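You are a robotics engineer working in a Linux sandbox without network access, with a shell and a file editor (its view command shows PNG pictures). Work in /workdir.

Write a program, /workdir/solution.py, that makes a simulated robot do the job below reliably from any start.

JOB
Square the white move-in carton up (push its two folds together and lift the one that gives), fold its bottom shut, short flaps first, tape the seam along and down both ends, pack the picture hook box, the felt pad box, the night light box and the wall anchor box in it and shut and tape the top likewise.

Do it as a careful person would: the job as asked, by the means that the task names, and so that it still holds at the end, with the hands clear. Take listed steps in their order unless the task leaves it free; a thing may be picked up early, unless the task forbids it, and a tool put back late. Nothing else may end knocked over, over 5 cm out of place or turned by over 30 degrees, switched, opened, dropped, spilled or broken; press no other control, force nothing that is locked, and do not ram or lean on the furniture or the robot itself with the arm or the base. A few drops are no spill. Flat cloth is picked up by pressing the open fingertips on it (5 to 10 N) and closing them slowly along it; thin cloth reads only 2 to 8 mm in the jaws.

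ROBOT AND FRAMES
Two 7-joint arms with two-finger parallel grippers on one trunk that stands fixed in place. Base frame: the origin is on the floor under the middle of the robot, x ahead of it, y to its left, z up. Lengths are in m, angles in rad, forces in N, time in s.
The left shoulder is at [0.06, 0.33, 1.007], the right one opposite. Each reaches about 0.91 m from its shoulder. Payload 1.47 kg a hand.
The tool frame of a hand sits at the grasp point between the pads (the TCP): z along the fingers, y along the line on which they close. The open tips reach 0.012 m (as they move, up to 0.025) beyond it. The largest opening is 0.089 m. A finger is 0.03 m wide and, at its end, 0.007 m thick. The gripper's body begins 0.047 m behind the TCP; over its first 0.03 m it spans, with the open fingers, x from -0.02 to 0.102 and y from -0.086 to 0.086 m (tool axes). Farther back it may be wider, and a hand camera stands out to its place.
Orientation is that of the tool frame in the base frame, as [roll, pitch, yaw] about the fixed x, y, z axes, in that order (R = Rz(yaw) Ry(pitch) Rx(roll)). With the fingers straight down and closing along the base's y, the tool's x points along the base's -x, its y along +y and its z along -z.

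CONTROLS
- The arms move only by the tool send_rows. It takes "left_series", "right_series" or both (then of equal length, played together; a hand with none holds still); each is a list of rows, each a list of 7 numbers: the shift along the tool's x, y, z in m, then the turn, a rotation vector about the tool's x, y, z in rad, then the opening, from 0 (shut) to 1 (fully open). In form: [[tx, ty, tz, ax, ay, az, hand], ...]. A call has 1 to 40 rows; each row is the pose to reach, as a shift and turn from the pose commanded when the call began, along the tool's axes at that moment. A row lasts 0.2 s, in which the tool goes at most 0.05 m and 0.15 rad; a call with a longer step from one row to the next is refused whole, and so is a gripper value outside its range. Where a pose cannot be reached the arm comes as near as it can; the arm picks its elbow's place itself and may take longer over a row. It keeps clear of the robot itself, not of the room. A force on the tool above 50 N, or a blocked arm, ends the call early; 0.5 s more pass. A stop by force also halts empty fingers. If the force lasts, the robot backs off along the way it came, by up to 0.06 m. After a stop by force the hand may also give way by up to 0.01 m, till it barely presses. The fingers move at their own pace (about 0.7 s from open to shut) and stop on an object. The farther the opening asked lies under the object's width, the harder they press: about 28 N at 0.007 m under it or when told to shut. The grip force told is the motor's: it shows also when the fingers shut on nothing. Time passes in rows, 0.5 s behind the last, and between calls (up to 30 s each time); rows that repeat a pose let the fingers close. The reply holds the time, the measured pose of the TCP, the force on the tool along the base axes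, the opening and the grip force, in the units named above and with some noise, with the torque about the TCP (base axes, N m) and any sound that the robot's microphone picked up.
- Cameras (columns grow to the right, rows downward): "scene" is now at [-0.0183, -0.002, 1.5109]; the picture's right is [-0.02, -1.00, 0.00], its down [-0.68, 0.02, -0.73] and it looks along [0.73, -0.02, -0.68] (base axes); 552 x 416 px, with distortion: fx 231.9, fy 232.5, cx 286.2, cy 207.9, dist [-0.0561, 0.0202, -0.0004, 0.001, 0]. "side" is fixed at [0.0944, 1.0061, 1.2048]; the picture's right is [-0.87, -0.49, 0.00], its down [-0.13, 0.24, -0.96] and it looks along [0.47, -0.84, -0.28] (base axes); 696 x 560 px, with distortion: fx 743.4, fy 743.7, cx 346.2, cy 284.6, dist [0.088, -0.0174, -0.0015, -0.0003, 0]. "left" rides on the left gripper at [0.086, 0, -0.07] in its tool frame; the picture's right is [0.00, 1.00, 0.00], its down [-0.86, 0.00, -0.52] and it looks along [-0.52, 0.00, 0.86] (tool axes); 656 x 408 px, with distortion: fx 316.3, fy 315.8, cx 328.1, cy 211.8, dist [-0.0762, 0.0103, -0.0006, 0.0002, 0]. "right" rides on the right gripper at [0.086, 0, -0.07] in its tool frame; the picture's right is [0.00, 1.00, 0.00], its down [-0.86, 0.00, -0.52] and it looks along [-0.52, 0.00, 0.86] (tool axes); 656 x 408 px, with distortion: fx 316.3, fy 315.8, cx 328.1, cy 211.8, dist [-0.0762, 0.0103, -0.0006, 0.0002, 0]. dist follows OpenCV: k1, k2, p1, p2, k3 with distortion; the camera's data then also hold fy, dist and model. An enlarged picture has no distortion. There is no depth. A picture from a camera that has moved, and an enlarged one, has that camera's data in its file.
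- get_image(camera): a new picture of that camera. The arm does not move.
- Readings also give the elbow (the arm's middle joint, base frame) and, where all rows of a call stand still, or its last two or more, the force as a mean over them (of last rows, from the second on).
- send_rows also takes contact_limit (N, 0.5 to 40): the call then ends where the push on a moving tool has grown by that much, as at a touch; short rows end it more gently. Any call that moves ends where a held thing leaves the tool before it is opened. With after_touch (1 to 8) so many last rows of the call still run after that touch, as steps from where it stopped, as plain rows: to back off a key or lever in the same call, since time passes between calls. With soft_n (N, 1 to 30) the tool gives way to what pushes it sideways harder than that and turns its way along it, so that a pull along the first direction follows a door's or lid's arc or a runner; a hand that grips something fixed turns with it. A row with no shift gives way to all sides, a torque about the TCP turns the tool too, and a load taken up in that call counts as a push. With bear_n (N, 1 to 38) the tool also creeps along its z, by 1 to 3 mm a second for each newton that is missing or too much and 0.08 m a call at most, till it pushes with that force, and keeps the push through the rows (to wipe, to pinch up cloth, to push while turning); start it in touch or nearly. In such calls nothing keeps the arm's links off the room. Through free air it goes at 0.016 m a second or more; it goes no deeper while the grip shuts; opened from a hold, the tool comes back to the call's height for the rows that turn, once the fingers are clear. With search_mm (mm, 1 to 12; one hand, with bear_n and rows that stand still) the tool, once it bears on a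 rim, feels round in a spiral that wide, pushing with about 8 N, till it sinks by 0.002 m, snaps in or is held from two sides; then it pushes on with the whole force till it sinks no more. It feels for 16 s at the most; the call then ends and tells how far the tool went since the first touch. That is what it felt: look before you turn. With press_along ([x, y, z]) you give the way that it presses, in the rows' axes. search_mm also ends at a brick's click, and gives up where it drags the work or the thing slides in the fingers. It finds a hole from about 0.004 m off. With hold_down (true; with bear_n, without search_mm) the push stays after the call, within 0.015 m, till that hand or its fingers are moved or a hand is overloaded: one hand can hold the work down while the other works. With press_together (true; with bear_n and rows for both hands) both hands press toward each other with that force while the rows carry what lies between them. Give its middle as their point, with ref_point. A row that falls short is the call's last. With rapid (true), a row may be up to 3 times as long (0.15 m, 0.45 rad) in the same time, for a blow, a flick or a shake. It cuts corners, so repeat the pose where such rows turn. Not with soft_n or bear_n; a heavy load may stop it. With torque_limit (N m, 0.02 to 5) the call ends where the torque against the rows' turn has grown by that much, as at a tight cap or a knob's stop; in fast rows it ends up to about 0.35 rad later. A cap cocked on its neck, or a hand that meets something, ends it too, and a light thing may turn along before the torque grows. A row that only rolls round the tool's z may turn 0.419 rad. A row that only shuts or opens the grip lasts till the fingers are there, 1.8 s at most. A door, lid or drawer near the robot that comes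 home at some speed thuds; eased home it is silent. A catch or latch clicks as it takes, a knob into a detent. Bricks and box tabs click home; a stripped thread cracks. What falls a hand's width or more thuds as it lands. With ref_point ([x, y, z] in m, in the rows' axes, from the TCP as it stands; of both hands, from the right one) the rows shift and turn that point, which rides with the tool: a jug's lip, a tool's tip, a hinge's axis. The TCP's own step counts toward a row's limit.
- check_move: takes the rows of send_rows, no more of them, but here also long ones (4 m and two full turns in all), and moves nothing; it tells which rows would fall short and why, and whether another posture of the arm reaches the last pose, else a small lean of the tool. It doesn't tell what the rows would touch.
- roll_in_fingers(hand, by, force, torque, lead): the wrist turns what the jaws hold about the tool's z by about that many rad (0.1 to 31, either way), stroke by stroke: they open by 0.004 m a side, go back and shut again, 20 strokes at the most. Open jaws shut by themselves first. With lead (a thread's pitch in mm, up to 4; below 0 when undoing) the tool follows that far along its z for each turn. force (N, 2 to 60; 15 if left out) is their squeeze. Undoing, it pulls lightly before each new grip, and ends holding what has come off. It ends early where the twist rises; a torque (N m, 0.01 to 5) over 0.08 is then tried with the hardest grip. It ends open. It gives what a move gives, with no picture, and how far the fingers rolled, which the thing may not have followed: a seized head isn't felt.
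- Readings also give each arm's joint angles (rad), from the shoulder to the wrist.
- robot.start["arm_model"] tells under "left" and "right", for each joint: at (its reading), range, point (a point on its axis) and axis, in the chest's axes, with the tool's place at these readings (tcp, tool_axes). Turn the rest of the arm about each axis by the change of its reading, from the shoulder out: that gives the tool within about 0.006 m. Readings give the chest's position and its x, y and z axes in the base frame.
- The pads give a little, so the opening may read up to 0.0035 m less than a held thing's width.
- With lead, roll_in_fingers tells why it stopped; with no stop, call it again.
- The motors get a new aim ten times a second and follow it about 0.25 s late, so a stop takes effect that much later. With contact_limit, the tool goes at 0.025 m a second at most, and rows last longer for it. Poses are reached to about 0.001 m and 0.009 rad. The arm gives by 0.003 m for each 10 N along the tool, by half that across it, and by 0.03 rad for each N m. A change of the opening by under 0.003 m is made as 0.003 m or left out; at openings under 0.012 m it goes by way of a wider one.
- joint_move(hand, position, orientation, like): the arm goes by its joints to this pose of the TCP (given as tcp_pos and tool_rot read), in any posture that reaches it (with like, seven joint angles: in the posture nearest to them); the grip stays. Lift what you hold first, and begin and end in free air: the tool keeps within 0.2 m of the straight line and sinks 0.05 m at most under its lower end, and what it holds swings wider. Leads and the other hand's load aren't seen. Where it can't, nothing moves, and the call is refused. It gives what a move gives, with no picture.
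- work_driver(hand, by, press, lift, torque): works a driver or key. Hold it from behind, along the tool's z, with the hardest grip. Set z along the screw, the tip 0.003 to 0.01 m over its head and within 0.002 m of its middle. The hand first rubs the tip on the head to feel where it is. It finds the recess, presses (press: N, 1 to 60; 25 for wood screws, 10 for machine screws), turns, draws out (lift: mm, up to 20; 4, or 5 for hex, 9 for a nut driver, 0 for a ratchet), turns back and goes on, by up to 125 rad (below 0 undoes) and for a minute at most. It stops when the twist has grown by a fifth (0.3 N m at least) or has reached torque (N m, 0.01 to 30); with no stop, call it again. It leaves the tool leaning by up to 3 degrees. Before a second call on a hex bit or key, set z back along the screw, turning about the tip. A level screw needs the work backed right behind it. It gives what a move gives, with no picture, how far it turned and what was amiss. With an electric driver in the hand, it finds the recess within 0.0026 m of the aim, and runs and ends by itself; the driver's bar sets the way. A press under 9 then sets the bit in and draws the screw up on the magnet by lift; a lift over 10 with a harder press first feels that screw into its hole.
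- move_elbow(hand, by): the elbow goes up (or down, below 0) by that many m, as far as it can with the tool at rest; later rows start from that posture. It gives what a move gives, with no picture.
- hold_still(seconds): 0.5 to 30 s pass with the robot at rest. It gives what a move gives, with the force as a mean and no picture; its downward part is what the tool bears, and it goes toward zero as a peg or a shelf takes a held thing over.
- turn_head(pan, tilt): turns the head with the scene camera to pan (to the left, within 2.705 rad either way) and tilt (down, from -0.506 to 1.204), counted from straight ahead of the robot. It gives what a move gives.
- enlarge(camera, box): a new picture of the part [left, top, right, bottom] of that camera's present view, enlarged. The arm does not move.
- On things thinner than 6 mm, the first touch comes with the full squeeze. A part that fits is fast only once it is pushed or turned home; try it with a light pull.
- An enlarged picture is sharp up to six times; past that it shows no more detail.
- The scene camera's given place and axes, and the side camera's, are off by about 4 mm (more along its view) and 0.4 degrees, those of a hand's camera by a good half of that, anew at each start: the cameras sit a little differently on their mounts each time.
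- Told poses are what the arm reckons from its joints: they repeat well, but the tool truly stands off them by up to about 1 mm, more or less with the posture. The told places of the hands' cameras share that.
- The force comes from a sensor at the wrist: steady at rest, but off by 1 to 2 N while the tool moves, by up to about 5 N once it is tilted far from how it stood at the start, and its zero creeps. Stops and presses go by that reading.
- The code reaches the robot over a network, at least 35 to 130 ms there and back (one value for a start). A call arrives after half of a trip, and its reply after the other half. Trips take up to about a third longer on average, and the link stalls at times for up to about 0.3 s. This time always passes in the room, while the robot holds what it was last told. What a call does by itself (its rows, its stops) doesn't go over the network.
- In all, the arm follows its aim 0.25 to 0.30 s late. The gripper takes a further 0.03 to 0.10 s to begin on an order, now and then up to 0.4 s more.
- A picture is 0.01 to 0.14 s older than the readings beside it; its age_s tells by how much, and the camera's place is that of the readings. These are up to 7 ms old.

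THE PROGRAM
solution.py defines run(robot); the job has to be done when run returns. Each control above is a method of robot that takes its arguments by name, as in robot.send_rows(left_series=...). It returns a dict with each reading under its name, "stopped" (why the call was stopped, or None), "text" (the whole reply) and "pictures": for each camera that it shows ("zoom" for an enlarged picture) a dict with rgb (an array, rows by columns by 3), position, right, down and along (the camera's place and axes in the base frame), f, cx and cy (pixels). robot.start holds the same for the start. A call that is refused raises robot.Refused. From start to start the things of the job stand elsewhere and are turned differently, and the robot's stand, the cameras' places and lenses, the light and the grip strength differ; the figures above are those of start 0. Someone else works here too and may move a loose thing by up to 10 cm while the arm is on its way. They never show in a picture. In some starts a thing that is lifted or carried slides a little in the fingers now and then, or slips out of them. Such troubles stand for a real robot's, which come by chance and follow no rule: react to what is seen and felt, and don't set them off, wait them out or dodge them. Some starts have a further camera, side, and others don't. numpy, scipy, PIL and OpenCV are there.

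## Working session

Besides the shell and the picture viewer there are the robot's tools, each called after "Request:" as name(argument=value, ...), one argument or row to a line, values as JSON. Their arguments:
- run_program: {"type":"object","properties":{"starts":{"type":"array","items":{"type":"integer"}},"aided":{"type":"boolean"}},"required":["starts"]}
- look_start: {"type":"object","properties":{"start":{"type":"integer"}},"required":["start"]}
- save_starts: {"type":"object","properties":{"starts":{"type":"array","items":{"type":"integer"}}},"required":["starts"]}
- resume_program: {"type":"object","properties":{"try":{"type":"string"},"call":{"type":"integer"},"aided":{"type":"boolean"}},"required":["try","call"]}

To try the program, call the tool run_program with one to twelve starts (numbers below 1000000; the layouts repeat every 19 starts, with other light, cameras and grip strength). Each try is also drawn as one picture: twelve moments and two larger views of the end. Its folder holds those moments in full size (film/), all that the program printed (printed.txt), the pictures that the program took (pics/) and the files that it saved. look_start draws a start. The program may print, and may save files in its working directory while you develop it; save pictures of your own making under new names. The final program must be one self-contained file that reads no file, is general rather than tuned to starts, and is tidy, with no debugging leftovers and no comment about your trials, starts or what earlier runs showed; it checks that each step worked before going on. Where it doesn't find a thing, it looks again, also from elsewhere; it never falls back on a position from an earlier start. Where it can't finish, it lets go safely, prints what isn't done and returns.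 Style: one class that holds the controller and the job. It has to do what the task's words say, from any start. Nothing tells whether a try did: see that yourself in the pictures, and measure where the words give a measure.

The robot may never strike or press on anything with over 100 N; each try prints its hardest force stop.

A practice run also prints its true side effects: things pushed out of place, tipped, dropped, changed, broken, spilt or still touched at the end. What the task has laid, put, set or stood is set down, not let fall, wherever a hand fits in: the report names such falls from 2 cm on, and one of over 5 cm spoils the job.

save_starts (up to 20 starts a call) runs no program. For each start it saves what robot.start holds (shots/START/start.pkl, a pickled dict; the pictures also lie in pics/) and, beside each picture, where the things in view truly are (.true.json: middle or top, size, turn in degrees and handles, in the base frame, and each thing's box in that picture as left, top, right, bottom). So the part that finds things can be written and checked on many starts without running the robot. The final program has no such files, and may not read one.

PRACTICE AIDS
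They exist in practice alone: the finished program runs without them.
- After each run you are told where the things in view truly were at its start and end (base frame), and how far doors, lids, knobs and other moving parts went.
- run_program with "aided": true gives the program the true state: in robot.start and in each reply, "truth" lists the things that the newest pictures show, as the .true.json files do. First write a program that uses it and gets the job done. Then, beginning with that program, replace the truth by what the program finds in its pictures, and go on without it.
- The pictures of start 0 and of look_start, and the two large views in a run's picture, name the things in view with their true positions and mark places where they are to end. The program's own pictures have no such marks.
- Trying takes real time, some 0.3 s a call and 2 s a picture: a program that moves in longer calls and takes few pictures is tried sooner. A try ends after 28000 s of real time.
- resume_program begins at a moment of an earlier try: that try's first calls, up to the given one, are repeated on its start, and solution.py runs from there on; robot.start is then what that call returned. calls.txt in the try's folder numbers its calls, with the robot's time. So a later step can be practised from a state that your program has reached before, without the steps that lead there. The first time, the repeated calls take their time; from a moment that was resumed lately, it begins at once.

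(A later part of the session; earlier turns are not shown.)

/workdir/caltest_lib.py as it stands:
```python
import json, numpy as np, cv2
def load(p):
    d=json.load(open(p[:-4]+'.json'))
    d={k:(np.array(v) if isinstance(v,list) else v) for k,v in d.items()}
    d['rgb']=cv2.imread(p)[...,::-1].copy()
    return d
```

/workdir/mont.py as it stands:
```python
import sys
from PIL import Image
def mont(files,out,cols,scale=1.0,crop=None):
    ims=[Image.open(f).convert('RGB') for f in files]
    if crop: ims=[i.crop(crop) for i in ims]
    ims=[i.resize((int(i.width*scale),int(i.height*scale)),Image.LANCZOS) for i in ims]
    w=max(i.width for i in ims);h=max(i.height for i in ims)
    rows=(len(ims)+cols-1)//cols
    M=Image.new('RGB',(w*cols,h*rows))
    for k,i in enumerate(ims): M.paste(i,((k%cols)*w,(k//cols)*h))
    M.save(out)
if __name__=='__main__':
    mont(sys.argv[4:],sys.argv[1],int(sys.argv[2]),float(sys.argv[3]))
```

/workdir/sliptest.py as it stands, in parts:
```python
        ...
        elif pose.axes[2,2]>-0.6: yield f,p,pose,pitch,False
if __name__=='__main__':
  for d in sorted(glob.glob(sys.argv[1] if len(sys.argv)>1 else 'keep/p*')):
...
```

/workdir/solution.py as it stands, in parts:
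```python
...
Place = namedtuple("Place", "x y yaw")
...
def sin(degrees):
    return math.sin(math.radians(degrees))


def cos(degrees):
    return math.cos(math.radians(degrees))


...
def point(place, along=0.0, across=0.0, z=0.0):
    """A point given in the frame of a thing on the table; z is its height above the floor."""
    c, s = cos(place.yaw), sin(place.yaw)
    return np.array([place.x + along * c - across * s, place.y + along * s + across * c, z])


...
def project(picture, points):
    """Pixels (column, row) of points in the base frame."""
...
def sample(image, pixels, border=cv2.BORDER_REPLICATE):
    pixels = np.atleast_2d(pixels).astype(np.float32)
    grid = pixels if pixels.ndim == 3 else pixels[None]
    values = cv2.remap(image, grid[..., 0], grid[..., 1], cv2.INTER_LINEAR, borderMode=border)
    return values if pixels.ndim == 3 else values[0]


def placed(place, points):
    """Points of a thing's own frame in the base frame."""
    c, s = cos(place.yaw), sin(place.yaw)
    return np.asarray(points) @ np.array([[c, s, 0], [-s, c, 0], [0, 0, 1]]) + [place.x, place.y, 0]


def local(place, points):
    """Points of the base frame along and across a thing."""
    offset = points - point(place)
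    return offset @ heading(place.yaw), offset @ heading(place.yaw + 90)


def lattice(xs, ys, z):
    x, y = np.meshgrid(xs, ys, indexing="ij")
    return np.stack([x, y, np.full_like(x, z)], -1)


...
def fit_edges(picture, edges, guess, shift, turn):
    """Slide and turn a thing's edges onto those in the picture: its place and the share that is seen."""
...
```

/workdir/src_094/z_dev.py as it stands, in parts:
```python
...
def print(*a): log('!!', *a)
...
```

View /workdir/v/a.png

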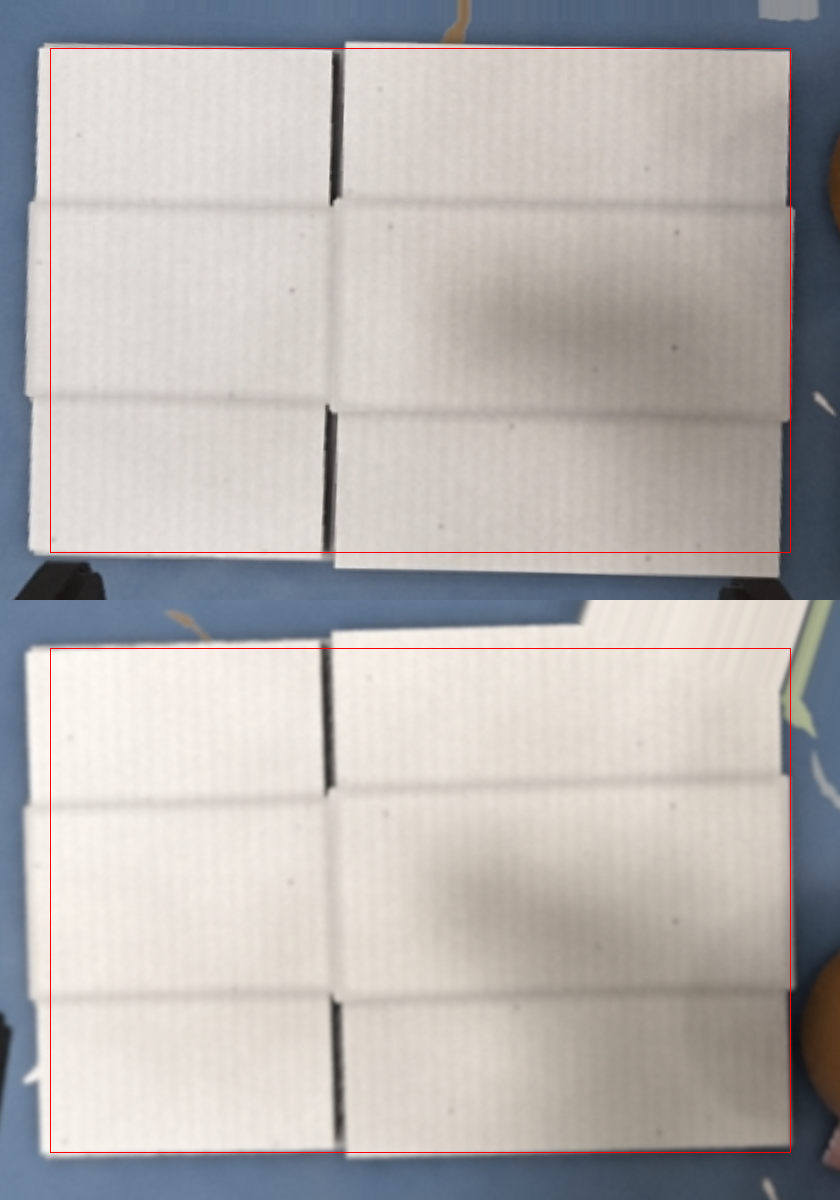

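```bash
cd /workdir; for d in runs/09[234]_*; do echo -n "$d:$(ls $d/pics 2>/dev/null | wc -l) "; done; echo; ls keep/p126 | head -20; ls shots | head -40; python3 - <<'E'
import pickle
l=pickle.load(open('lay.pkl','rb'))
print(type(l)); 
k=list(l)[0] if isinstance(l,dict) else 0
print(k,l[k])
E
ls runs/094_start141; ls shots/8 shots/8/pics
```

```text
runs/092_start114:0 runs/092_start115:0 runs/092_start116:0 runs/092_start117:0 runs/092_start118:0 runs/092_start119:0 runs/092_start120:0 runs/092_start121:0 runs/092_start122:0 runs/092_start123:0 runs/092_start124:0 runs/092_start125:0 runs/093_start126:180 runs/093_start127:180 runs/093_start128:188 runs/093_start129:184 runs/093_start130:176 runs/093_start131:180 runs/093_start132:178 runs/093_start133:184 runs/093_start134:144 runs/093_start135:176 runs/093_start136:198 runs/093_start137:200 runs/094_start134:188 runs/094_start138:202 runs/094_start139:176 runs/094_start140:126 runs/094_start141:116 runs/094_start142:184 runs/094_start143:190 runs/094_start144:184 runs/094_start145:184 runs/094_start146:180 runs/094_start147:116 runs/094_start148:186 
000_right.json
000_right.png
011_right.json
011_right.png
159_right.json
159_right.png
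163_right.json
163_right.png
168_right.json
168_right.png
170_right.json
170_right.png
197_right.json
197_right.png
442_right.json
442_right.png
446_right.json
446_right.png
450_right.json
450_right.png
0
1
10
11
12
13
14
15
16
17
18
2
3
4
5
6
7
8
9
<class 'dict'>
0 ((np.float64(0.6900000000000001), np.float64(-0.305), -90.0), (0.78, -0.6, 0))
calls.txt
film
film.png
pics
printed.txt
solution.py
shots/8:
pics
start.pkl

shots/8/pics:
000_left.json
000_left.png
000_left.true.json
000_right.json
000_right.png
000_right.true.json
000_scene.json
000_scene.png
000_scene.true.json
000_side.json
000_side.png
000_side.true.json
```

```bash
cd /workdir; python3 - <<'E'
import json
d=json.load(open('shots/8/pics/000_scene.true.json'))
for t in (d if isinstance(d,list) else d.get('things',d)): print(t)
E
mkdir -p keep/cal; for d in runs/093_* runs/094_*; do s=${d##*start}; f=$(ls $d/pics/*_right.png | sed -n 2p); cp $f keep/cal/${s}_right.png; cp ${f%.png}.json keep/cal/${s}_right.json; z=$(ls $d/pics/*_zoom.png | sed -n 2p); cp $z keep/cal/${s}_zoom.png; cp ${z%.png}.json keep/cal/${s}_zoom.json; done; ls keep/cal | wc -l
```

```text
{'name': 'white move-in carton', 'centre': [0.69, -0.18, 0.742], 'size': [0.22, 0.101, 0.004], 'yaw': -90.0, 'tilt': 0, 'foot_top_z': [0.74, 0.743]}
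{'name': 'picture hook box', 'centre': [0.639, 0.158, 0.766], 'size': [0.082, 0.052, 0.034], 'yaw': 39.0, 'tilt': 0, 'foot_top_z': [0.749, 0.783], 'box': [227, 194, 249, 216]}
{'name': 'white move-in carton inside', 'top': [0.645, -0.18, 0.818], 'size': [0.208, 0.138], 'yaw': -90.0}
{'name': 'felt pad box', 'centre': [0.73, 0.231, 0.763], 'size': [0.084, 0.048, 0.028], 'yaw': 39.0, 'tilt': 0, 'foot_top_z': [0.749, 0.777], 'box': [214, 183, 233, 199]}
{'name': 'night light box', 'centre': [0.576, 0.235, 0.768], 'size': [0.078, 0.056, 0.038], 'yaw': 39.0, 'tilt': 0, 'foot_top_z': [0.749, 0.787], 'box': [206, 204, 229, 229]}
{'name': 'wall anchor box', 'centre': [0.667, 0.308, 0.765], 'size': [0.08, 0.05, 0.033], 'yaw': 39.0, 'tilt': 0, 'foot_top_z': [0.749, 0.782], 'box': [197, 191, 214, 211]}
{'name': 'white move-in carton front bottom flap', 'centre': [0.601, -0.18, 0.742], 'handles': [[0.571, -0.144, 0.742]], 'moves': 'turns', 'axis': [0.0, 1.0, 0.0], 'pivot': [0.639, -0.18, 0.742], 'now': 0.0, 'shut_open': [90.0, 0.0], 'box': [293, 205, 346, 221]}
{'name': 'white move-in carton left bottom flap', 'centre': [0.605, -0.145, 0.748], 'handles': [[0.575, -0.169, 0.749]], 'moves': 'turns', 'axis': [0.0, -1.0, 0.03], 'pivot': [0.643, -0.145, 0.748], 'now': 0.0, 'shut_open': [90.0, 0.0], 'box': [293, 204, 329, 219]}
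{'name': 'spares board', 'centre': [0.653, 0.233, 0.744], 'size': [0.23, 0.2, 0.009], 'yaw': 39.0, 'tilt': 0, 'foot_top_z': [0.74, 0.749], 'box': [188, 184, 256, 236]}
{'name': 'white move-in carton back bottom flap', 'centre': [0.601, -0.33, 0.751], 'handles': [[0.571, -0.366, 0.751]], 'moves': 'turns', 'axis': [0.0, -1.0, 0.0], 'pivot': [0.639, -0.33, 0.751], 'now': 0.0, 'shut_open': [90.0, 0.0], 'box': [328, 203, 382, 218]}
{'name': 'white move-in carton right bottom flap', 'centre': [0.605, -0.365, 0.744], 'handles': [[0.575, -0.341, 0.744]], 'moves': 'turns', 'axis': [0.0, 1.0, -0.03], 'pivot': [0.643, -0.365, 0.744], 'now': -0.0, 'shut_open': [90.0, 0.0]}
{'name': 'white move-in carton left wall', 'centre': [0.69, -0.145, 0.748], 'moves': 'turns', 'axis': [-1.0, 0.0, 0.0], 'pivot': [0.69, -0.22, 0.749], 'now': 2.0, 'shut_open': [90.0, 0.0], 'box': [291, 188, 327, 205]}
{'name': 'white move-in carton back wall', 'centre': [0.69, -0.33, 0.751], 'moves': 'turns', 'axis': [-1.0, 0.0, 0.0], 'pivot': [0.69, -0.44, 0.749], 'now': 178.0, 'shut_open': [90.0, 0.0], 'box': [324, 186, 377, 204]}
{'name': 'white move-in carton right wall', 'centre': [0.69, -0.365, 0.744], 'moves': 'turns', 'axis': [-1.0, 0.0, 0.0], 'pivot': [0.69, -0.29, 0.743], 'now': 2.0, 'shut_open': [90.0, 0.0]}
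{'name': 'white move-in carton left top flap', 'centre': [0.775, -0.145, 0.748], 'handles': [[0.805, -0.145, 0.748]], 'moves': 'turns', 'axis': [0.0, 1.0, -0.03], 'pivot': [0.737, -0.145, 0.748], 'now': 0.0, 'shut_open': [90.0, 0.0], 'box': [291, 177, 323, 190]}
{'name': 'white move-in carton front top flap', 'centre': [0.779, -0.18, 0.742], 'handles': [[0.809, -0.18, 0.742]], 'moves': 'turns', 'axis': [0.0, -1.0, 0.0], 'pivot': [0.741, -0.18, 0.742], 'now': 0.0, 'shut_open': [90.0, 0.0]}
92
```

```bash
cd /workdir; cat > caltest3.py <<'E'
import sys, json, glob, numpy as np, cv2
import solution as S
from caltest_lib import *
def truth(s):
    for cam in ('scene','side'):
        d=json.load(open(f'shots/{s%19}/pics/000_{cam}.true.json'))
        for t in (d if isinstance(d,list) else d.get('things',d)):
            if t['name']=='white move-in carton':
                c=t['centre']; y=t['yaw']
                return S.Place(c[0]+0.075*S.cos(y),c[1]+0.075*S.sin(y),y)
if __name__=='__main__':
  prof=[]
  for f in sorted(glob.glob('keep/cal/*_right.png')):
    s=int(f.split('/')[-1].split('_')[0]); p=load(f); T=truth(s)
    z=load(f.replace('right','zoom'))
    g,zs=S.fit_edges(z,S.FLAT_EDGES,T,0.03,5)
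    pl,seen=S.fit_edges(p,S.FLAT_EDGES,g,0.035,4)
    e=np.array(S.local(T,S.point(pl)))*1000; eg=np.array(S.local(T,S.point(g)))*1000
    # edge offsets round the truth
    im=np.log(p['rgb'][...,0].astype(np.float32)+20)
    row=[]
    for (a0,a1,b,ax) in ((-0.17,-0.05,0.126,1),(-0.17,-0.05,-0.126,1),(-0.02,0.17,0.126,1),(-0.02,0.17,-0.126,1),
                         (0.06,0.115,-0.185,0),(-0.115,-0.06,-0.185,0),(-0.04,0.04,-0.185,0),(0.06,0.115,0.185,0),(-0.115,-0.06,0.185,0),(-0.04,0.04,0.185,0)):
        t=np.linspace(a0,a1,20); o=np.arange(-0.012,0.016,0.00025)
        L=S.lattice(t,b+np.sign(b)*o,0.752)
        if ax==0: L=L[...,[1,0,2]]
        v=S.sample(im,S.project(p,S.placed(T,L)))
        d=v[:,:-4]-v[:,4:]
        row.append(np.median(o[2:-2][d.argmax(1)])*1000)
    prof.append(row)
    print(s,s%19,'%.0f'%T.yaw,'scene %.1f %.1f %.1f'%(*eg,g.yaw-T.yaw),'| hand %.1f %.1f %.1f seen %.2f'%(*e,pl.yaw-T.yaw,seen),np.round(row,1))
  print(np.round(np.median(prof,0),1))
E
python3 -W ignore caltest3.py
```

```text
126 12 -90 scene 1.1 1.1 0.7 | hand 2.0 4.2 0.6 seen 0.84 [ 0.5 -5.5  4.6 -2.  -4.9 -5.  -1.7 -1.7 -1.7  1.8]
127 13 -91 scene -0.7 -1.1 0.8 | hand 4.0 2.4 1.3 seen 0.83 [-2.  -4.5  3.  -1.7 -7.2 -9.  -4.9 -1.  -0.7  2.8]
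128 14 -68 scene 7.0 4.4 0.2 | hand 2.5 0.1 -0.7 seen 0.78 [-0.2 -4.4  3.3  0.  -5.2 -6.9 -1.7 -1.7 -1.6  1.8]
129 15 90 scene 0.0 -11.2 -0.8 | hand 3.5 -3.8 -0.6 seen 0.81 [-4.5  0.5 -0.6  4.  -6.  -5.7 -2.6  0.5  0.3  3.8]
130 16 -79 scene 10.8 8.6 0.1 | hand 4.0 3.2 0.4 seen 0.78 [ 0.8 -4.9  3.   0.1 -6.2 -5.7 -3.   0.3 -1.2  3. ]
131 17 -69 scene 2.4 3.1 0.2 | hand 1.7 0.1 -1.3 seen 0.79 [ 1.3 -4.7  2.8  0.8 -5.2 -5.6 -1.  -0.5 -2.7  1.8]
132 18 -83 scene 10.7 1.3 0.6 | hand 4.7 -1.5 -0.4 seen 0.78 [-2.  -2.   2.5  1.4 -7.5 -8.2 -4.7  1.9  3.3  6. ]
133 0 -90 scene 3.8 -0.4 0.0 | hand 1.6 2.2 1.4 seen 0.62 [-1.2  1.   3.4  4.3 -5.7 -6.1 -2.6  5.8  6.5  9.8]Traceback (most recent call last):
  File "/workdir/caltest3.py", line 16, in <module>
    g,zs=S.fit_edges(z,S.FLAT_EDGES,T,0.03,5)
         ~~~~~~~~~~~^^^^^^^^^^^^^^^^^^^^^^^^^
  File "/workdir/solution.py", line 410, in fit_edges
    metres = np.linalg.norm(placed(guess, points.mean(0)) - picture["position"]) / picture["f"]
                            ~~~~~~^^^^^^^^^^^^^^^^^^^^^^^
  File "/workdir/solution.py", line 256, in placed
    c, s = cos(place.yaw), sin(place.yaw)
               ^^^^^^^^^
AttributeError: 'NoneType' object has no attribute 'yaw'
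```

```bash
cd /workdir; sed -i "s/for cam in ('scene','side'):/for cam in ('scene','side','right','left'):\n        if not __import__('os').path.exists(f'shots\/{s%19}\/pics\/000_{cam}.true.json'): continue/" caltest3.py; sed -i "s/    z=load(f.replace/    if T is None: print(s,'no truth'); continue\n    z=load(f.replace/" caltest3.py; cat >> caltest3.py <<'E'
  P=np.array(prof)
  sym=np.c_[(P[:,0]+P[:,1])/2,(P[:,2]+P[:,3])/2,(P[:,4]+P[:,5]+P[:,7]+P[:,8])/4,(P[:,6]+P[:,9])/2]
  print(np.round(sym,1)); print(np.round(np.median(sym,0),1))
  print('centre',np.round(np.median(np.c_[(P[:,4]+P[:,5]-P[:,7]-P[:,8])/-4,(P[:,6]-P[:,9])/-2],0),1))
E
python3 -W ignore caltest3.py
```

```text
126 12 -90 scene 1.1 1.1 0.7 | hand 2.0 4.2 0.6 seen 0.84 [ 0.5 -5.5  4.6 -2.  -4.9 -5.  -1.7 -1.7 -1.7  1.8]
127 13 -91 scene -0.7 -1.1 0.8 | hand 4.0 2.4 1.3 seen 0.83 [-2.  -4.5  3.  -1.7 -7.2 -9.  -4.9 -1.  -0.7  2.8]
128 14 -68 scene 7.0 4.4 0.2 | hand 2.5 0.1 -0.7 seen 0.78 [-0.2 -4.4  3.3  0.  -5.2 -6.9 -1.7 -1.7 -1.6  1.8]
129 15 90 scene 0.0 -11.2 -0.8 | hand 3.5 -3.8 -0.6 seen 0.81 [-4.5  0.5 -0.6  4.  -6.  -5.7 -2.6  0.5  0.3  3.8]
130 16 -79 scene 10.8 8.6 0.1 | hand 4.0 3.2 0.4 seen 0.78 [ 0.8 -4.9  3.   0.1 -6.2 -5.7 -3.   0.3 -1.2  3. ]
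131 17 -69 scene 2.4 3.1 0.2 | hand 1.7 0.1 -1.3 seen 0.79 [ 1.3 -4.7  2.8  0.8 -5.2 -5.6 -1.  -0.5 -2.7  1.8]
132 18 -83 scene 10.7 1.3 0.6 | hand 4.7 -1.5 -0.4 seen 0.78 [-2.  -2.   2.5  1.4 -7.5 -8.2 -4.7  1.9  3.3  6. ]
133 0 -90 scene 3.8 -0.4 0.0 | hand 1.6 2.2 1.4 seen 0.62 [-1.2  1.   3.4  4.3 -5.7 -6.1 -2.6  5.8  6.5  9.8]
134 no truth
135 2 -96 scene -0.3 -4.2 0.1 | hand 1.0 0.4 0.1 seen 0.81 [-2.  -1.7  0.   3.8 -4.2 -2.   0.  -1.7 -2.9  1.4]
136 3 -79 scene 6.5 15.6 -0.7 | hand 0.6 6.0 0.7 seen 0.77 [ 3.  -5.7  6.5 -1.2 -2.  -2.1  1.  -1.1 -2.   2. ]
137 4 -120 scene -7.9 3.2 0.8 | hand -2.7 -1.4 -0.8 seen 0.74 [-5.7 -3.  -3.7  0.6 -2.5 -7.2 -4.  -8.  -7.7 -4.5]
138 no truth
139 6 -107 scene 1.2 5.1 0.7 | hand 2.4 2.7 0.2 seen 0.92 [-0.5 -5.7  3.5 -1.9 -6.  -6.5 -3.  -2.  -6.5  1.3]
140 7 -96 scene 3.1 -1.2 1.2 | hand 1.8 3.1 1.1 seen 0.82 [-1.5 -3.   4.  -0.6 -3.7 -5.2 -1.5 -2.2 -1.2  2. ]
141 8 -90 scene 5.6 -4.1 0.7 | hand 5.2 5.5 1.0 seen 0.58 [ 2.8 -1.4  6.   2.3  0.8  1.   4.3  0.5  0.   3.9]
142 9 -100 scene -0.1 0.7 0.5 | hand 1.6 1.0 0.6 seen 0.82 [-3.  -2.   1.3  1.  -4.5 -5.1 -1.7 -2.5 -2.5  1.3]
143 10 -106 scene 11.5 4.9 -0.4 | hand -1.1 -0.6 -0.9 seen 0.65 [ 1.6 -3.2  5.3  1.3 -0.2 -0.1  3.  -1.1 -1.7  2. ]
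144 11 -90 scene -1.1 13.9 0.8 | hand 0.6 1.2 0.3 seen 0.97 [-1.4 -4.1  2.3 -0.2 -4.  -4.5 -1.  -3.2 -3.5  0.3]
145 12 -90 scene 1.9 6.0 0.7 | hand 2.3 -0.6 0.7 seen 0.89 [-2.7 -4.4  0.5  0.8 -7.2 -6.6 -3.7 -2.2 -2.5  1.1]
146 13 -91 scene 0.7 3.8 1.1 | hand 1.5 4.7 0.7 seen 0.83 [ 1.3 -4.7  5.  -0.7 -3.5 -4.1 -0.5 -1.4 -1.5  2.3]
147 14 -68 scene -3.0 4.5 0.7 | hand 8.7 -2.6 -1.9 seen 0.59 [ 2.8 -1.7  5.   4.5 -2.   5.4  1.8  4.3  3.   7. ]
148 15 90 scene -6.0 -12.8 -0.8 | hand 1.0 -2.7 -0.1 seen 0.82 [-4.7  0.6  0.   2.6 -3.4 -4.2 -0.5 -3.2 -2.   0.8]
[-1.2 -3.2  3.   0.8 -4.5 -5.2 -1.7 -1.4 -1.7  2. ]
[[-2.5  1.3 -3.3  0. ]
 [-3.2  0.6 -4.5 -1.1]
 [-2.3  1.6 -3.9  0. ]
 [-2.   1.7 -2.7  0.6]
 [-2.1  1.6 -3.2  0. ]
 [-1.7  1.8 -3.5  0.4]
 [-2.   1.9 -2.7  0.6]
 [-0.1  3.8  0.1  3.6]
 [-1.9  1.9 -2.7  0.7]
 [-1.4  2.6 -1.8  1.5]
 [-4.4 -1.6 -6.4 -4.2]
 [-3.1  0.8 -5.2 -0.9]
 [-2.2  1.7 -3.1  0.3]
 [ 0.7  4.1  0.6  4.1]
 [-2.5  1.1 -3.7 -0.2]
 [-0.8  3.3 -0.8  2.5]
 [-2.7  1.  -3.8 -0.4]
 [-3.6  0.6 -4.7 -1.3]
 [-1.7  2.1 -2.6  0.9]
 [ 0.5  4.8  2.7  4.4]
 [-2.1  1.3 -3.2  0.1]]
[-2.1  1.7 -3.2  0.3]
centre [1.2 1.8]
```

```bash
cd /workdir; cat runs/094_start140/printed.txt; python3 mont.py v/a.png 3 0.8 keep/f140/155_right.png keep/f140/159_right.png keep/f140/160_zoom.png keep/f140/173_zoom.png keep/f140/177_zoom.png keep/f140/179_right.png; sed -n 150,180p runs/094_start140/calls.txt | cut -c1-260
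```

```text
Trouble: the tape gun has slipped in the right hand
Trouble: the tape gun is not to be seen
Trouble: the tape gun is not to be seen
Trouble: the tape gun is not to be seen
Trouble: the tape gun is not to be seen
Trouble: the tape gun is not to be seen
Not done: shutting and taping the bottom; turning the carton upright; packing the picture hook box; packing the felt pad box; packing the night light box; packing the wall anchor box; shutting and taping the top; putting the tape gun back.
150 334.3 s enlarge
151 334.4 s enlarge
152 335.0 s get_image
153 335.6 s enlarge
154 336.1 s enlarge
155 340.1 s send_rows
156 340.3 s get_image
157 343.7 s send_rows
158 344.3 s enlarge
159 344.4 s enlarge
160 345.0 s get_image
161 345.6 s enlarge
162 346.2 s enlarge
163 350.1 s send_rows
164 350.2 s get_image
165 353.7 s send_rows
166 354.3 s enlarge
167 354.4 s enlarge
168 355.0 s get_image
169 355.6 s enlarge
170 356.2 s enlarge
171 360.1 s send_rows
172 360.2 s get_image
173 363.7 s send_rows
174 364.3 s enlarge
175 364.4 s enlarge
176 365.0 s get_image
177 365.6 s enlarge
178 366.2 s enlarge
179 370.3 s send_rows
180 370.4 s get_image
```

View /workdir/v/a.png

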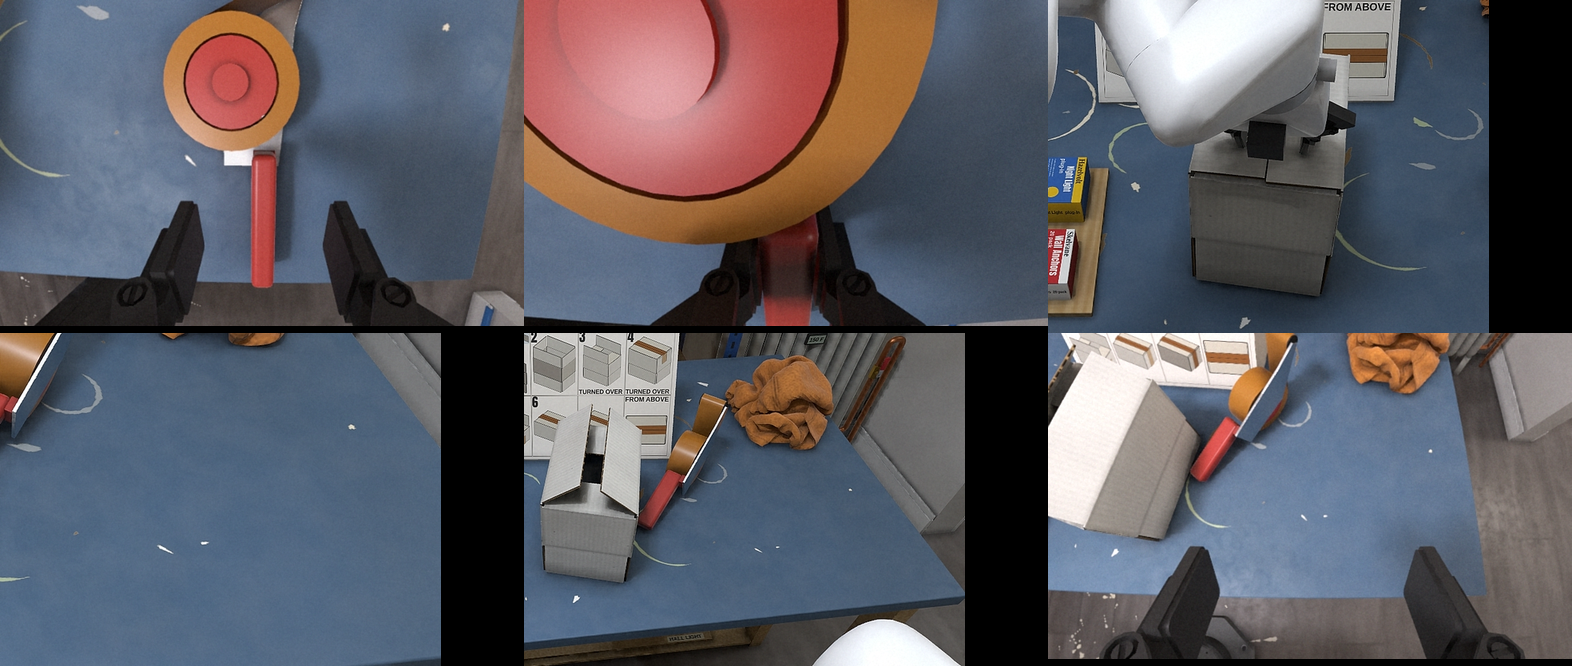

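```bash
cd /workdir; cat build.sh src/z_dev.py; echo ------; cat e.py | head -60; grep -n "" runs/094_start140/calls.txt | sed -n 1,3p; sed -n 128,152p runs/094_start140/calls.txt
```

```text
#!/bin/bash
# build.sh                       -> final solution.py
# build.sh STATE step step ...   -> dev solution.py (STATE = - or run:name)
cd /workdir
if [ $# = 0 ]; then cat src/[a-y]_*.py > solution.py; else
  st=$1; shift
  [ "$st" = - ] && st="" || st=$(ls /workdir/runs/${st%%:*}*/state_*${st##*:}*.pkl | head -1)
  cat src/[a-z]_*.py e.py > solution.py
  python3 - "$st" "$@" >> solution.py <<'PY'
import sys
print('STATE=%r\nSTEPS=%r'%(sys.argv[1],sys.argv[2:]))
PY
  [ -n "$st" ] && grep -h "=== $(basename $st .pkl | cut -c7-)" $(dirname $st)/log.txt
fi
python3 -m py_compile solution.py


import pickle, json, time, traceback, os
from PIL import Image
np.set_printoptions(precision=4, suppress=True, linewidth=220)
LOG = open('log.txt', 'w')
def log(*a): LOG.write(' '.join(map(str, a)) + '\n'); LOG.flush()
def P(p): return '(%.4f,%.4f,%.1f)' % tuple(p) if p is not None else None
_fit = fit_edges
FITS = []
def fit_edges(picture, edges, guess, shift, turn):
    t = time.time(); r = _fit(picture, edges, guess, shift, turn)
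    im = np.ascontiguousarray(picture['rgb']).copy()
    for a, b in edges:
        for k in np.linspace(0, 1, max(2, int(np.linalg.norm(b - a) / 0.008))):
            u = project(picture, placed(r[0], a + (b - a) * k)); cv2.circle(im, (int(u[0] * 16), int(u[1] * 16)), 14, (255, 0, 255), -1, cv2.LINE_AA, 4)
    FITS.append(1); Image.fromarray(im).save('fit_%03d.png' % len(FITS))
    log('  fit', len(FITS), P(guess), '->', P(r[0]), 'seen %.2f' % r[1], '%.1fs' % (time.time() - t))
    return r
class Dev(CartonJob):
    def __init__(s, robot):
        s.lastf = {h: 0 for h in HANDS}; s.n = 0; s.T = {}; s.said = {}
        super().__init__(robot); s.truth(robot.start)
    def truth(s, r):
        s.cur = {t['name'].replace('white move-in carton', 'C').strip(): t for t in r.get('truth') or []}
        s.T.update(s.cur)
    def state(s):
        o = []
        for n, t in sorted(s.cur.items()):
            if 'now' in t:
                if n.endswith(('back wall', 'right wall')): continue
                k = ''.join(w[0] if w != 'back' else 'k' for w in n.split()[1:]); v = '%d' % round(t['now'])
            elif 'gun' in n and s.held['right']:
                p = s.pose('right'); A = np.diag([1, -1, -1]) @ s.first_hold.axes @ p.axes.T; c = A @ (np.array(t['centre']) - p.at); h = A @ (np.array(t['centre']) - t['handles'][0])
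                k = 'inhand'; v = '%d,%d,%d/%d' % (*np.round(c * 500) * 2, round(math.degrees(math.atan2(h[2], h[0]))))
            elif 'centre' in t: k = n.split()[-2 if 'box' in n else -1][:4]; v = '%s/%d/%d' % (','.join('%.3f' % x for x in t['centre']), t.get('yaw', 0), t.get('tilt', 0))
            else: continue
            if s.said.get(k, '0') != v: o.append(k + '=' + v); s.said[k] = v
        return ' '.join(o)
    def call(s, control, **a):
        r = super().call(control, **a); s.n += 1; s.truth(r)
        if 'left_tcp_pos' in r and control not in ('enlarge', 'get_image'):
            hs = [h for h in HANDS if h + '_series' in a or a.get('hand') == h or np.linalg.norm(s.force(h) - s.lastf[h]) > 2.5]
            for h in hs: s.lastf[h] = s.force(h)
            extra = [l[:150] for l in r['text'].split('\n') if not l.startswith(('clock', 'left_', 'right_', 'chest', 'head', 'left joints', 'right joints', 'stops so far'))]
            extra = ['TOUCH' if 'as much as was asked' in e else e for e in extra]
            if control == 'joint_move': extra.append('JOINTMOVE')
            for h in hs:
                q = r[h + '_joint angles']
                if abs(q[4]) > 1.9 or q[5] < 0.45 or os.environ.get('Q') or getattr(s, 'showq', 0): extra.append('Q' + h[0].upper() + ','.join('%.1f' % x for x in q))
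            log(s.n, *['%s%s F%s%s' % (h[0].upper(), ','.join('%.3f' % x for x in r[h + '_tcp_pos']), ','.join('%.1f' % x for x in s.force(h)), ' w%.4f' % r[h + '_width'] if r[h + '_finger_force'] > 3 and r[h + '_width'] > 0.001 else '') for h in hs], *extra, '|', s.state())
        else:
            st = s.state()
            if st: log(s.n, control, '|', st)
        return r
    def withdraw(s):
        log('  where', *[l.split(', in ')[-1] + ':' + l.split('line ')[1].split(',')[0] for l in traceback.format_exc().split('\n') if 'File' in l]); s.save('trouble%d' % s.n); super().withdraw()
    def correct_sight(s, seen, true):
        super().correct_sight(seen, true); log('  sight', true - seen, s.sight_error)
    def err(s, place):
        t = s.cur.get('C'); lw = s.T.get('C left wall', {}).get('now', 90); err = ''
        if t and t.get('tilt', 0) > 80 and 'centre' in t:
            yaw = wrap(t['yaw'], 180); up = t['centre'][2] < 0.83; off = heading(t['yaw'] + (-lw if up else lw)) * 0.075
            c = np.array(t['centre']) + off; a, b = local(Place(c[0], c[1], yaw), point(place)); err = 'ERR %.0f,%.0f,%.1f' % (a * 1000, b * 1000, wrap(place.yaw - yaw, 180))
        return 'lw=%d ' % lw + err
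    def find_shape(s, shapes):
        name = super().find_shape(shapes); log('  found', str(name).replace('None', '-').replace(' ', ''), P(s.carton), s.err(s.carton)); return name
    def glimpse(s, shape, shift, turn):
        r = super().glimpse(shape, shift, turn)
        if turn: log('  note glimpse', P(r), s.err(r) if r else '')
        return r
    def stays_put(s):
        r = super().stays_put()
        if not r: log('  note MOVED?')
        return r
    def find_slip(s):
        r = super().find_slip()
        if s.held['right']: log('  note slip', np.round((r - s.first_slip) * [1000, 57.3], 1))
        else: log('  note pitch %.0f grip %.1f' % (math.degrees(math.acos(min(1, -s.first_hold.axes[2, 2]))), s.reply['right_finger_force']))
        return r
    def fit_box(s, *a):
        r = super().fit_box(*a); s.lastbox = r[0]; return r
    def note(s, *a): log('  note', *a)
    def best_spot(s, wish, yaws, zones, foot, poses, swept=None, butt=None):
        r = super().best_spot(wish, yaws, zones, foot, poses, swept, butt)
        if butt is not None: log('  note butt %.3f' % np.linalg.norm(placed(r, butt) - SHOULDERS['right']))
        log('  spot', P(wish), '->', P(r), 'room %.3f foot %.3f reach' % (s.room(placed(r, zones)[None])[0], placed(r, foot)[:, 0].min() - s.table_edge), np.round([spare_reach(h, p) for h, p in poses(r)], 3))
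        im = np.repeat(np.clip(128 + s.clearance * 1500, 0, 255).astype(np.uint8)[..., None], 3, 2); im[s.clearance < 0] = (200, 0, 0)
        for q in ((placed(r, zones)[:, :2] - MAP_CORNER) / MAP_CELL).astype(int): im[q[0], q[1]] = (0, 0, 255)
        im[int((s.table_edge - MAP_CORNER[0]) / MAP_CELL)] = (0, 255, 0)
        Image.fromarray(im[::-1, ::-1]).save('spot_%03d.png' % s.n)
        return r
    def save(s, name):
        d = {k: v for k, v in s.__dict__.items() if k != 'robot' and not callable(v)}
        pickle.dump(json.loads('{}') or freeze(d), open('state_%s.pkl' % name, 'wb')); log('=== %s call %d t=%.0f carton %s' % (name, s.n, s.reply['clock'], P(s.carton)), *[h[0].upper() + ','.join('%.1f' % q for q in s.reply[h + '_joint angles']) for h in HANDS])
    def load(s, path):
        s.__dict__.update(thaw(pickle.load(open(path, 'rb')))); s.reply = dict(s.reply, **{k: v for k, v in s.robot.start.items() if k.startswith(('left_', 'right_'))}); s.said = {}
    def snap(s, at, radius=0.25): s.look_at(np.array(at, float), radius)
def freeze(o):
    if o is GUN: return {'__gun': 1}
    if isinstance(o, (Pose, Place, Box, Shape)): return {'__nt': type(o).__name__, 'v': [freeze(x) for x in o]}
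    if isinstance(o, dict): return {k: freeze(v) for k, v in o.items()}
    if isinstance(o, (list, tuple)): return type(o)(freeze(x) for x in o)
    return o
def thaw(o):
    if isinstance(o, dict) and '__gun' in o: return GUN
    if isinstance(o, dict): return globals()[o['__nt']](*[thaw(x) for x in o['v']]) if '__nt' in o else {k: thaw(v) for k, v in o.items()}
    if isinstance(o, (list, tuple)): return type(o)(thaw(x) for x in o)
    return o
def print(*a): log('!!', *a)
def run(robot):
    j = Dev(robot)
    if STATE: j.load(STATE)
    todo = [s for _, steps in j.stages() for s in steps]
    steps = []
    for s in STEPS:
        m = re.fullmatch(r'(\d*):(\d*)(!?)', s)
        steps += [(i, todo[i], m.group(3)) for i in range(int(m.group(1) or 0), int(m.group(2) or len(todo)))] if m else [(None, s, '!')]
    try:
        for k, (i, step, once) in enumerate(steps):
            if i is None:
                j.save('x%d' % k); exec(step if '(' in step else 'j.%s()' % step, dict(globals(), j=j))
            else:
                j.save('s%02d' % i); step() if once else j.attempt(step)
        j.save('end')
    except Exception:
        log(*[l.strip()[-70:] for l in traceback.format_exc().split('\n')[1:] if 'File' in l][2:], traceback.format_exc().split('\n')[-2]); j.save('fail')
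        if j.carton: j.snap(point(j.carton, z=0.85), 0.35)
------
def stepwise(j):
    """dev: cut the wall strokes of lay_tape into 4 mm calls"""
    go=j.go
    def slow(hand,*poses,speed=FAST,turn=0.12):
        d=poses[0].at-j.aim[hand].at
        if speed==0.006 and len(poses)==1 and abs(d[2])>0.03 and np.hypot(*d[:2])<0.005:
            a=j.aim[hand]
            for s in np.linspace(0,1,int(abs(d[2])/0.004)+1)[1:]:
                go(hand,poses[0]._replace(at=a.at+d*s),speed=speed); g=joined(j.pose('right'),inverse(j.gun_hold)); log('  note depth %.1f'%(1000*(j.middle+HEIGHT/2+CARD/2-(g.at+g.axes@ROLLER)[2])))
        else: go(hand,*poses,speed=speed,turn=turn)
    j.go=slow
def shots(j):
    j.park('right'); j.look_around(); t=j.T['red tape gun']; c=np.array(t['centre']); log('  note gun',t); j.snap(c,0.22)
    j.travel({'right':within_reach('right',Pose(c+[-0.07,0,0.19],leaning(-AHEAD,20,AHEAD),0.06))},1.03); j.picture('get_image',camera='right'); j.park('right')
def lifts(j,n):
    j.carton=Place(0.63,-0.15,-14); j.middle=UPRIGHT
    for k in range(n):
        try:
            j.take_gun(); t0=j.reply['clock']; j.carton=Place(0.6,-0.3,-14)
            w=sum(j.gun_way(j.gun,0.145,0.055),[])
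            j.go('right',*w,speed=0.025,turn=0.09); j.check_hold()
            for _ in range(3): j.nudge('right',0.002*UP)
            log('  note lift',k,'t=%.1f'%(j.reply['clock']-t0))
            j.put_gun_back()
        except Trouble as t:
            log('!!',t,k,'t=%.1f'%(j.reply['clock']-t0),j.held); j.snap(j.pose('right').at,0.3); j.withdraw(); j.look_around(); g=j.T['red tape gun']; log('  note gun',g['centre'],g.get('yaw'),g.get('tilt'))
            if g.get('tilt',0)>20 or abs(g.get('yaw',0))>60: shots(j); return
def boxlifts(j,n):
    j.carton=Place(0.3,-0.5,0)
    for k in range(n):
        box=BOXES[k%4]
        try:
            j.carton=Place(0.62,-0.4,0); hand,turn,pitch=j.take_box(box); t0=j.reply['clock']; up=j.aim[hand]; grip=joined(lying_pose(j.lastbox,BOARD),j.box_hold(box,turn,pitch))._replace(gap=None)
            for _ in range(2):
                j.travel({hand:j.packing(Place(0.6,-0.1,-14),box,0.2,15)},0.99); j.wait(2); j.travel({hand:up},0.99)
            j.go(hand,shifted(grip,0.04*UP)); log('  note lift',k,'t=%.1f'%(j.reply['clock']-t0)); j.set_down(hand,grip); j.nudge(hand,0.1*UP); j.park(hand,height=0.98)
        except Trouble as t:
            log('!!',t,k,'t=%.1f'%(j.reply['clock']-t0),j.held); j.withdraw(); j.look_around(); g=j.T[box.name]; log('  note box',g); j.snap(g['centre'],0.12)
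def halfway(j,slide):
    j.take_gun(); low,high=j.gun_way(j.gun_home,-0.17,0.05,72,slide)
    j.go('right',*low[:3],speed=EASY,turn=0.07); j.held['right']=None; j.grip('right',0.06); j.nudge('right',0.12*UP); j.park('right'); j.look_around()
    log('  note home',P(j.gun_home)); j.attempt(j.fetch_gun); log('  note after',P(j.find_gun()),'home',P(j.gun_home))
1:1 5.3 s send_rows
2:2 7.8 s send_rows
3:3 9.2 s joint_move
128 294.3 s send_rows
129 294.5 s get_image
130 294.7 s enlarge
131 301.0 s send_rows
132 303.6 s hold_still
133 304.7 s send_rows
134 306.5 s send_rows
135 308.1 s send_rows
136 309.8 s send_rows
137 314.6 s send_rows
138 319.9 s send_rows
139 321.4 s send_rows
140 322.7 s joint_move
141 322.8 s enlarge
142 322.9 s enlarge
143 323.6 s get_image
144 324.1 s enlarge
145 324.7 s enlarge
146 328.7 s send_rows
147 328.8 s get_image
148 332.3 s send_rows
149 333.7 s joint_move
150 334.3 s enlarge
151 334.4 s enlarge
152 335.0 s get_image
092: 114-125 all printed done, no side effects; 114 gun slid (retry), 117 long flap caught (retry); pics lost in restart
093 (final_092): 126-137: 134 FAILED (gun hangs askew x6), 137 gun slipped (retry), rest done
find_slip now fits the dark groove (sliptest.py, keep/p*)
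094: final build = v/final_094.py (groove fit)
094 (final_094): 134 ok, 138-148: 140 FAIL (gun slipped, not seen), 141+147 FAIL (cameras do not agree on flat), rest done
```

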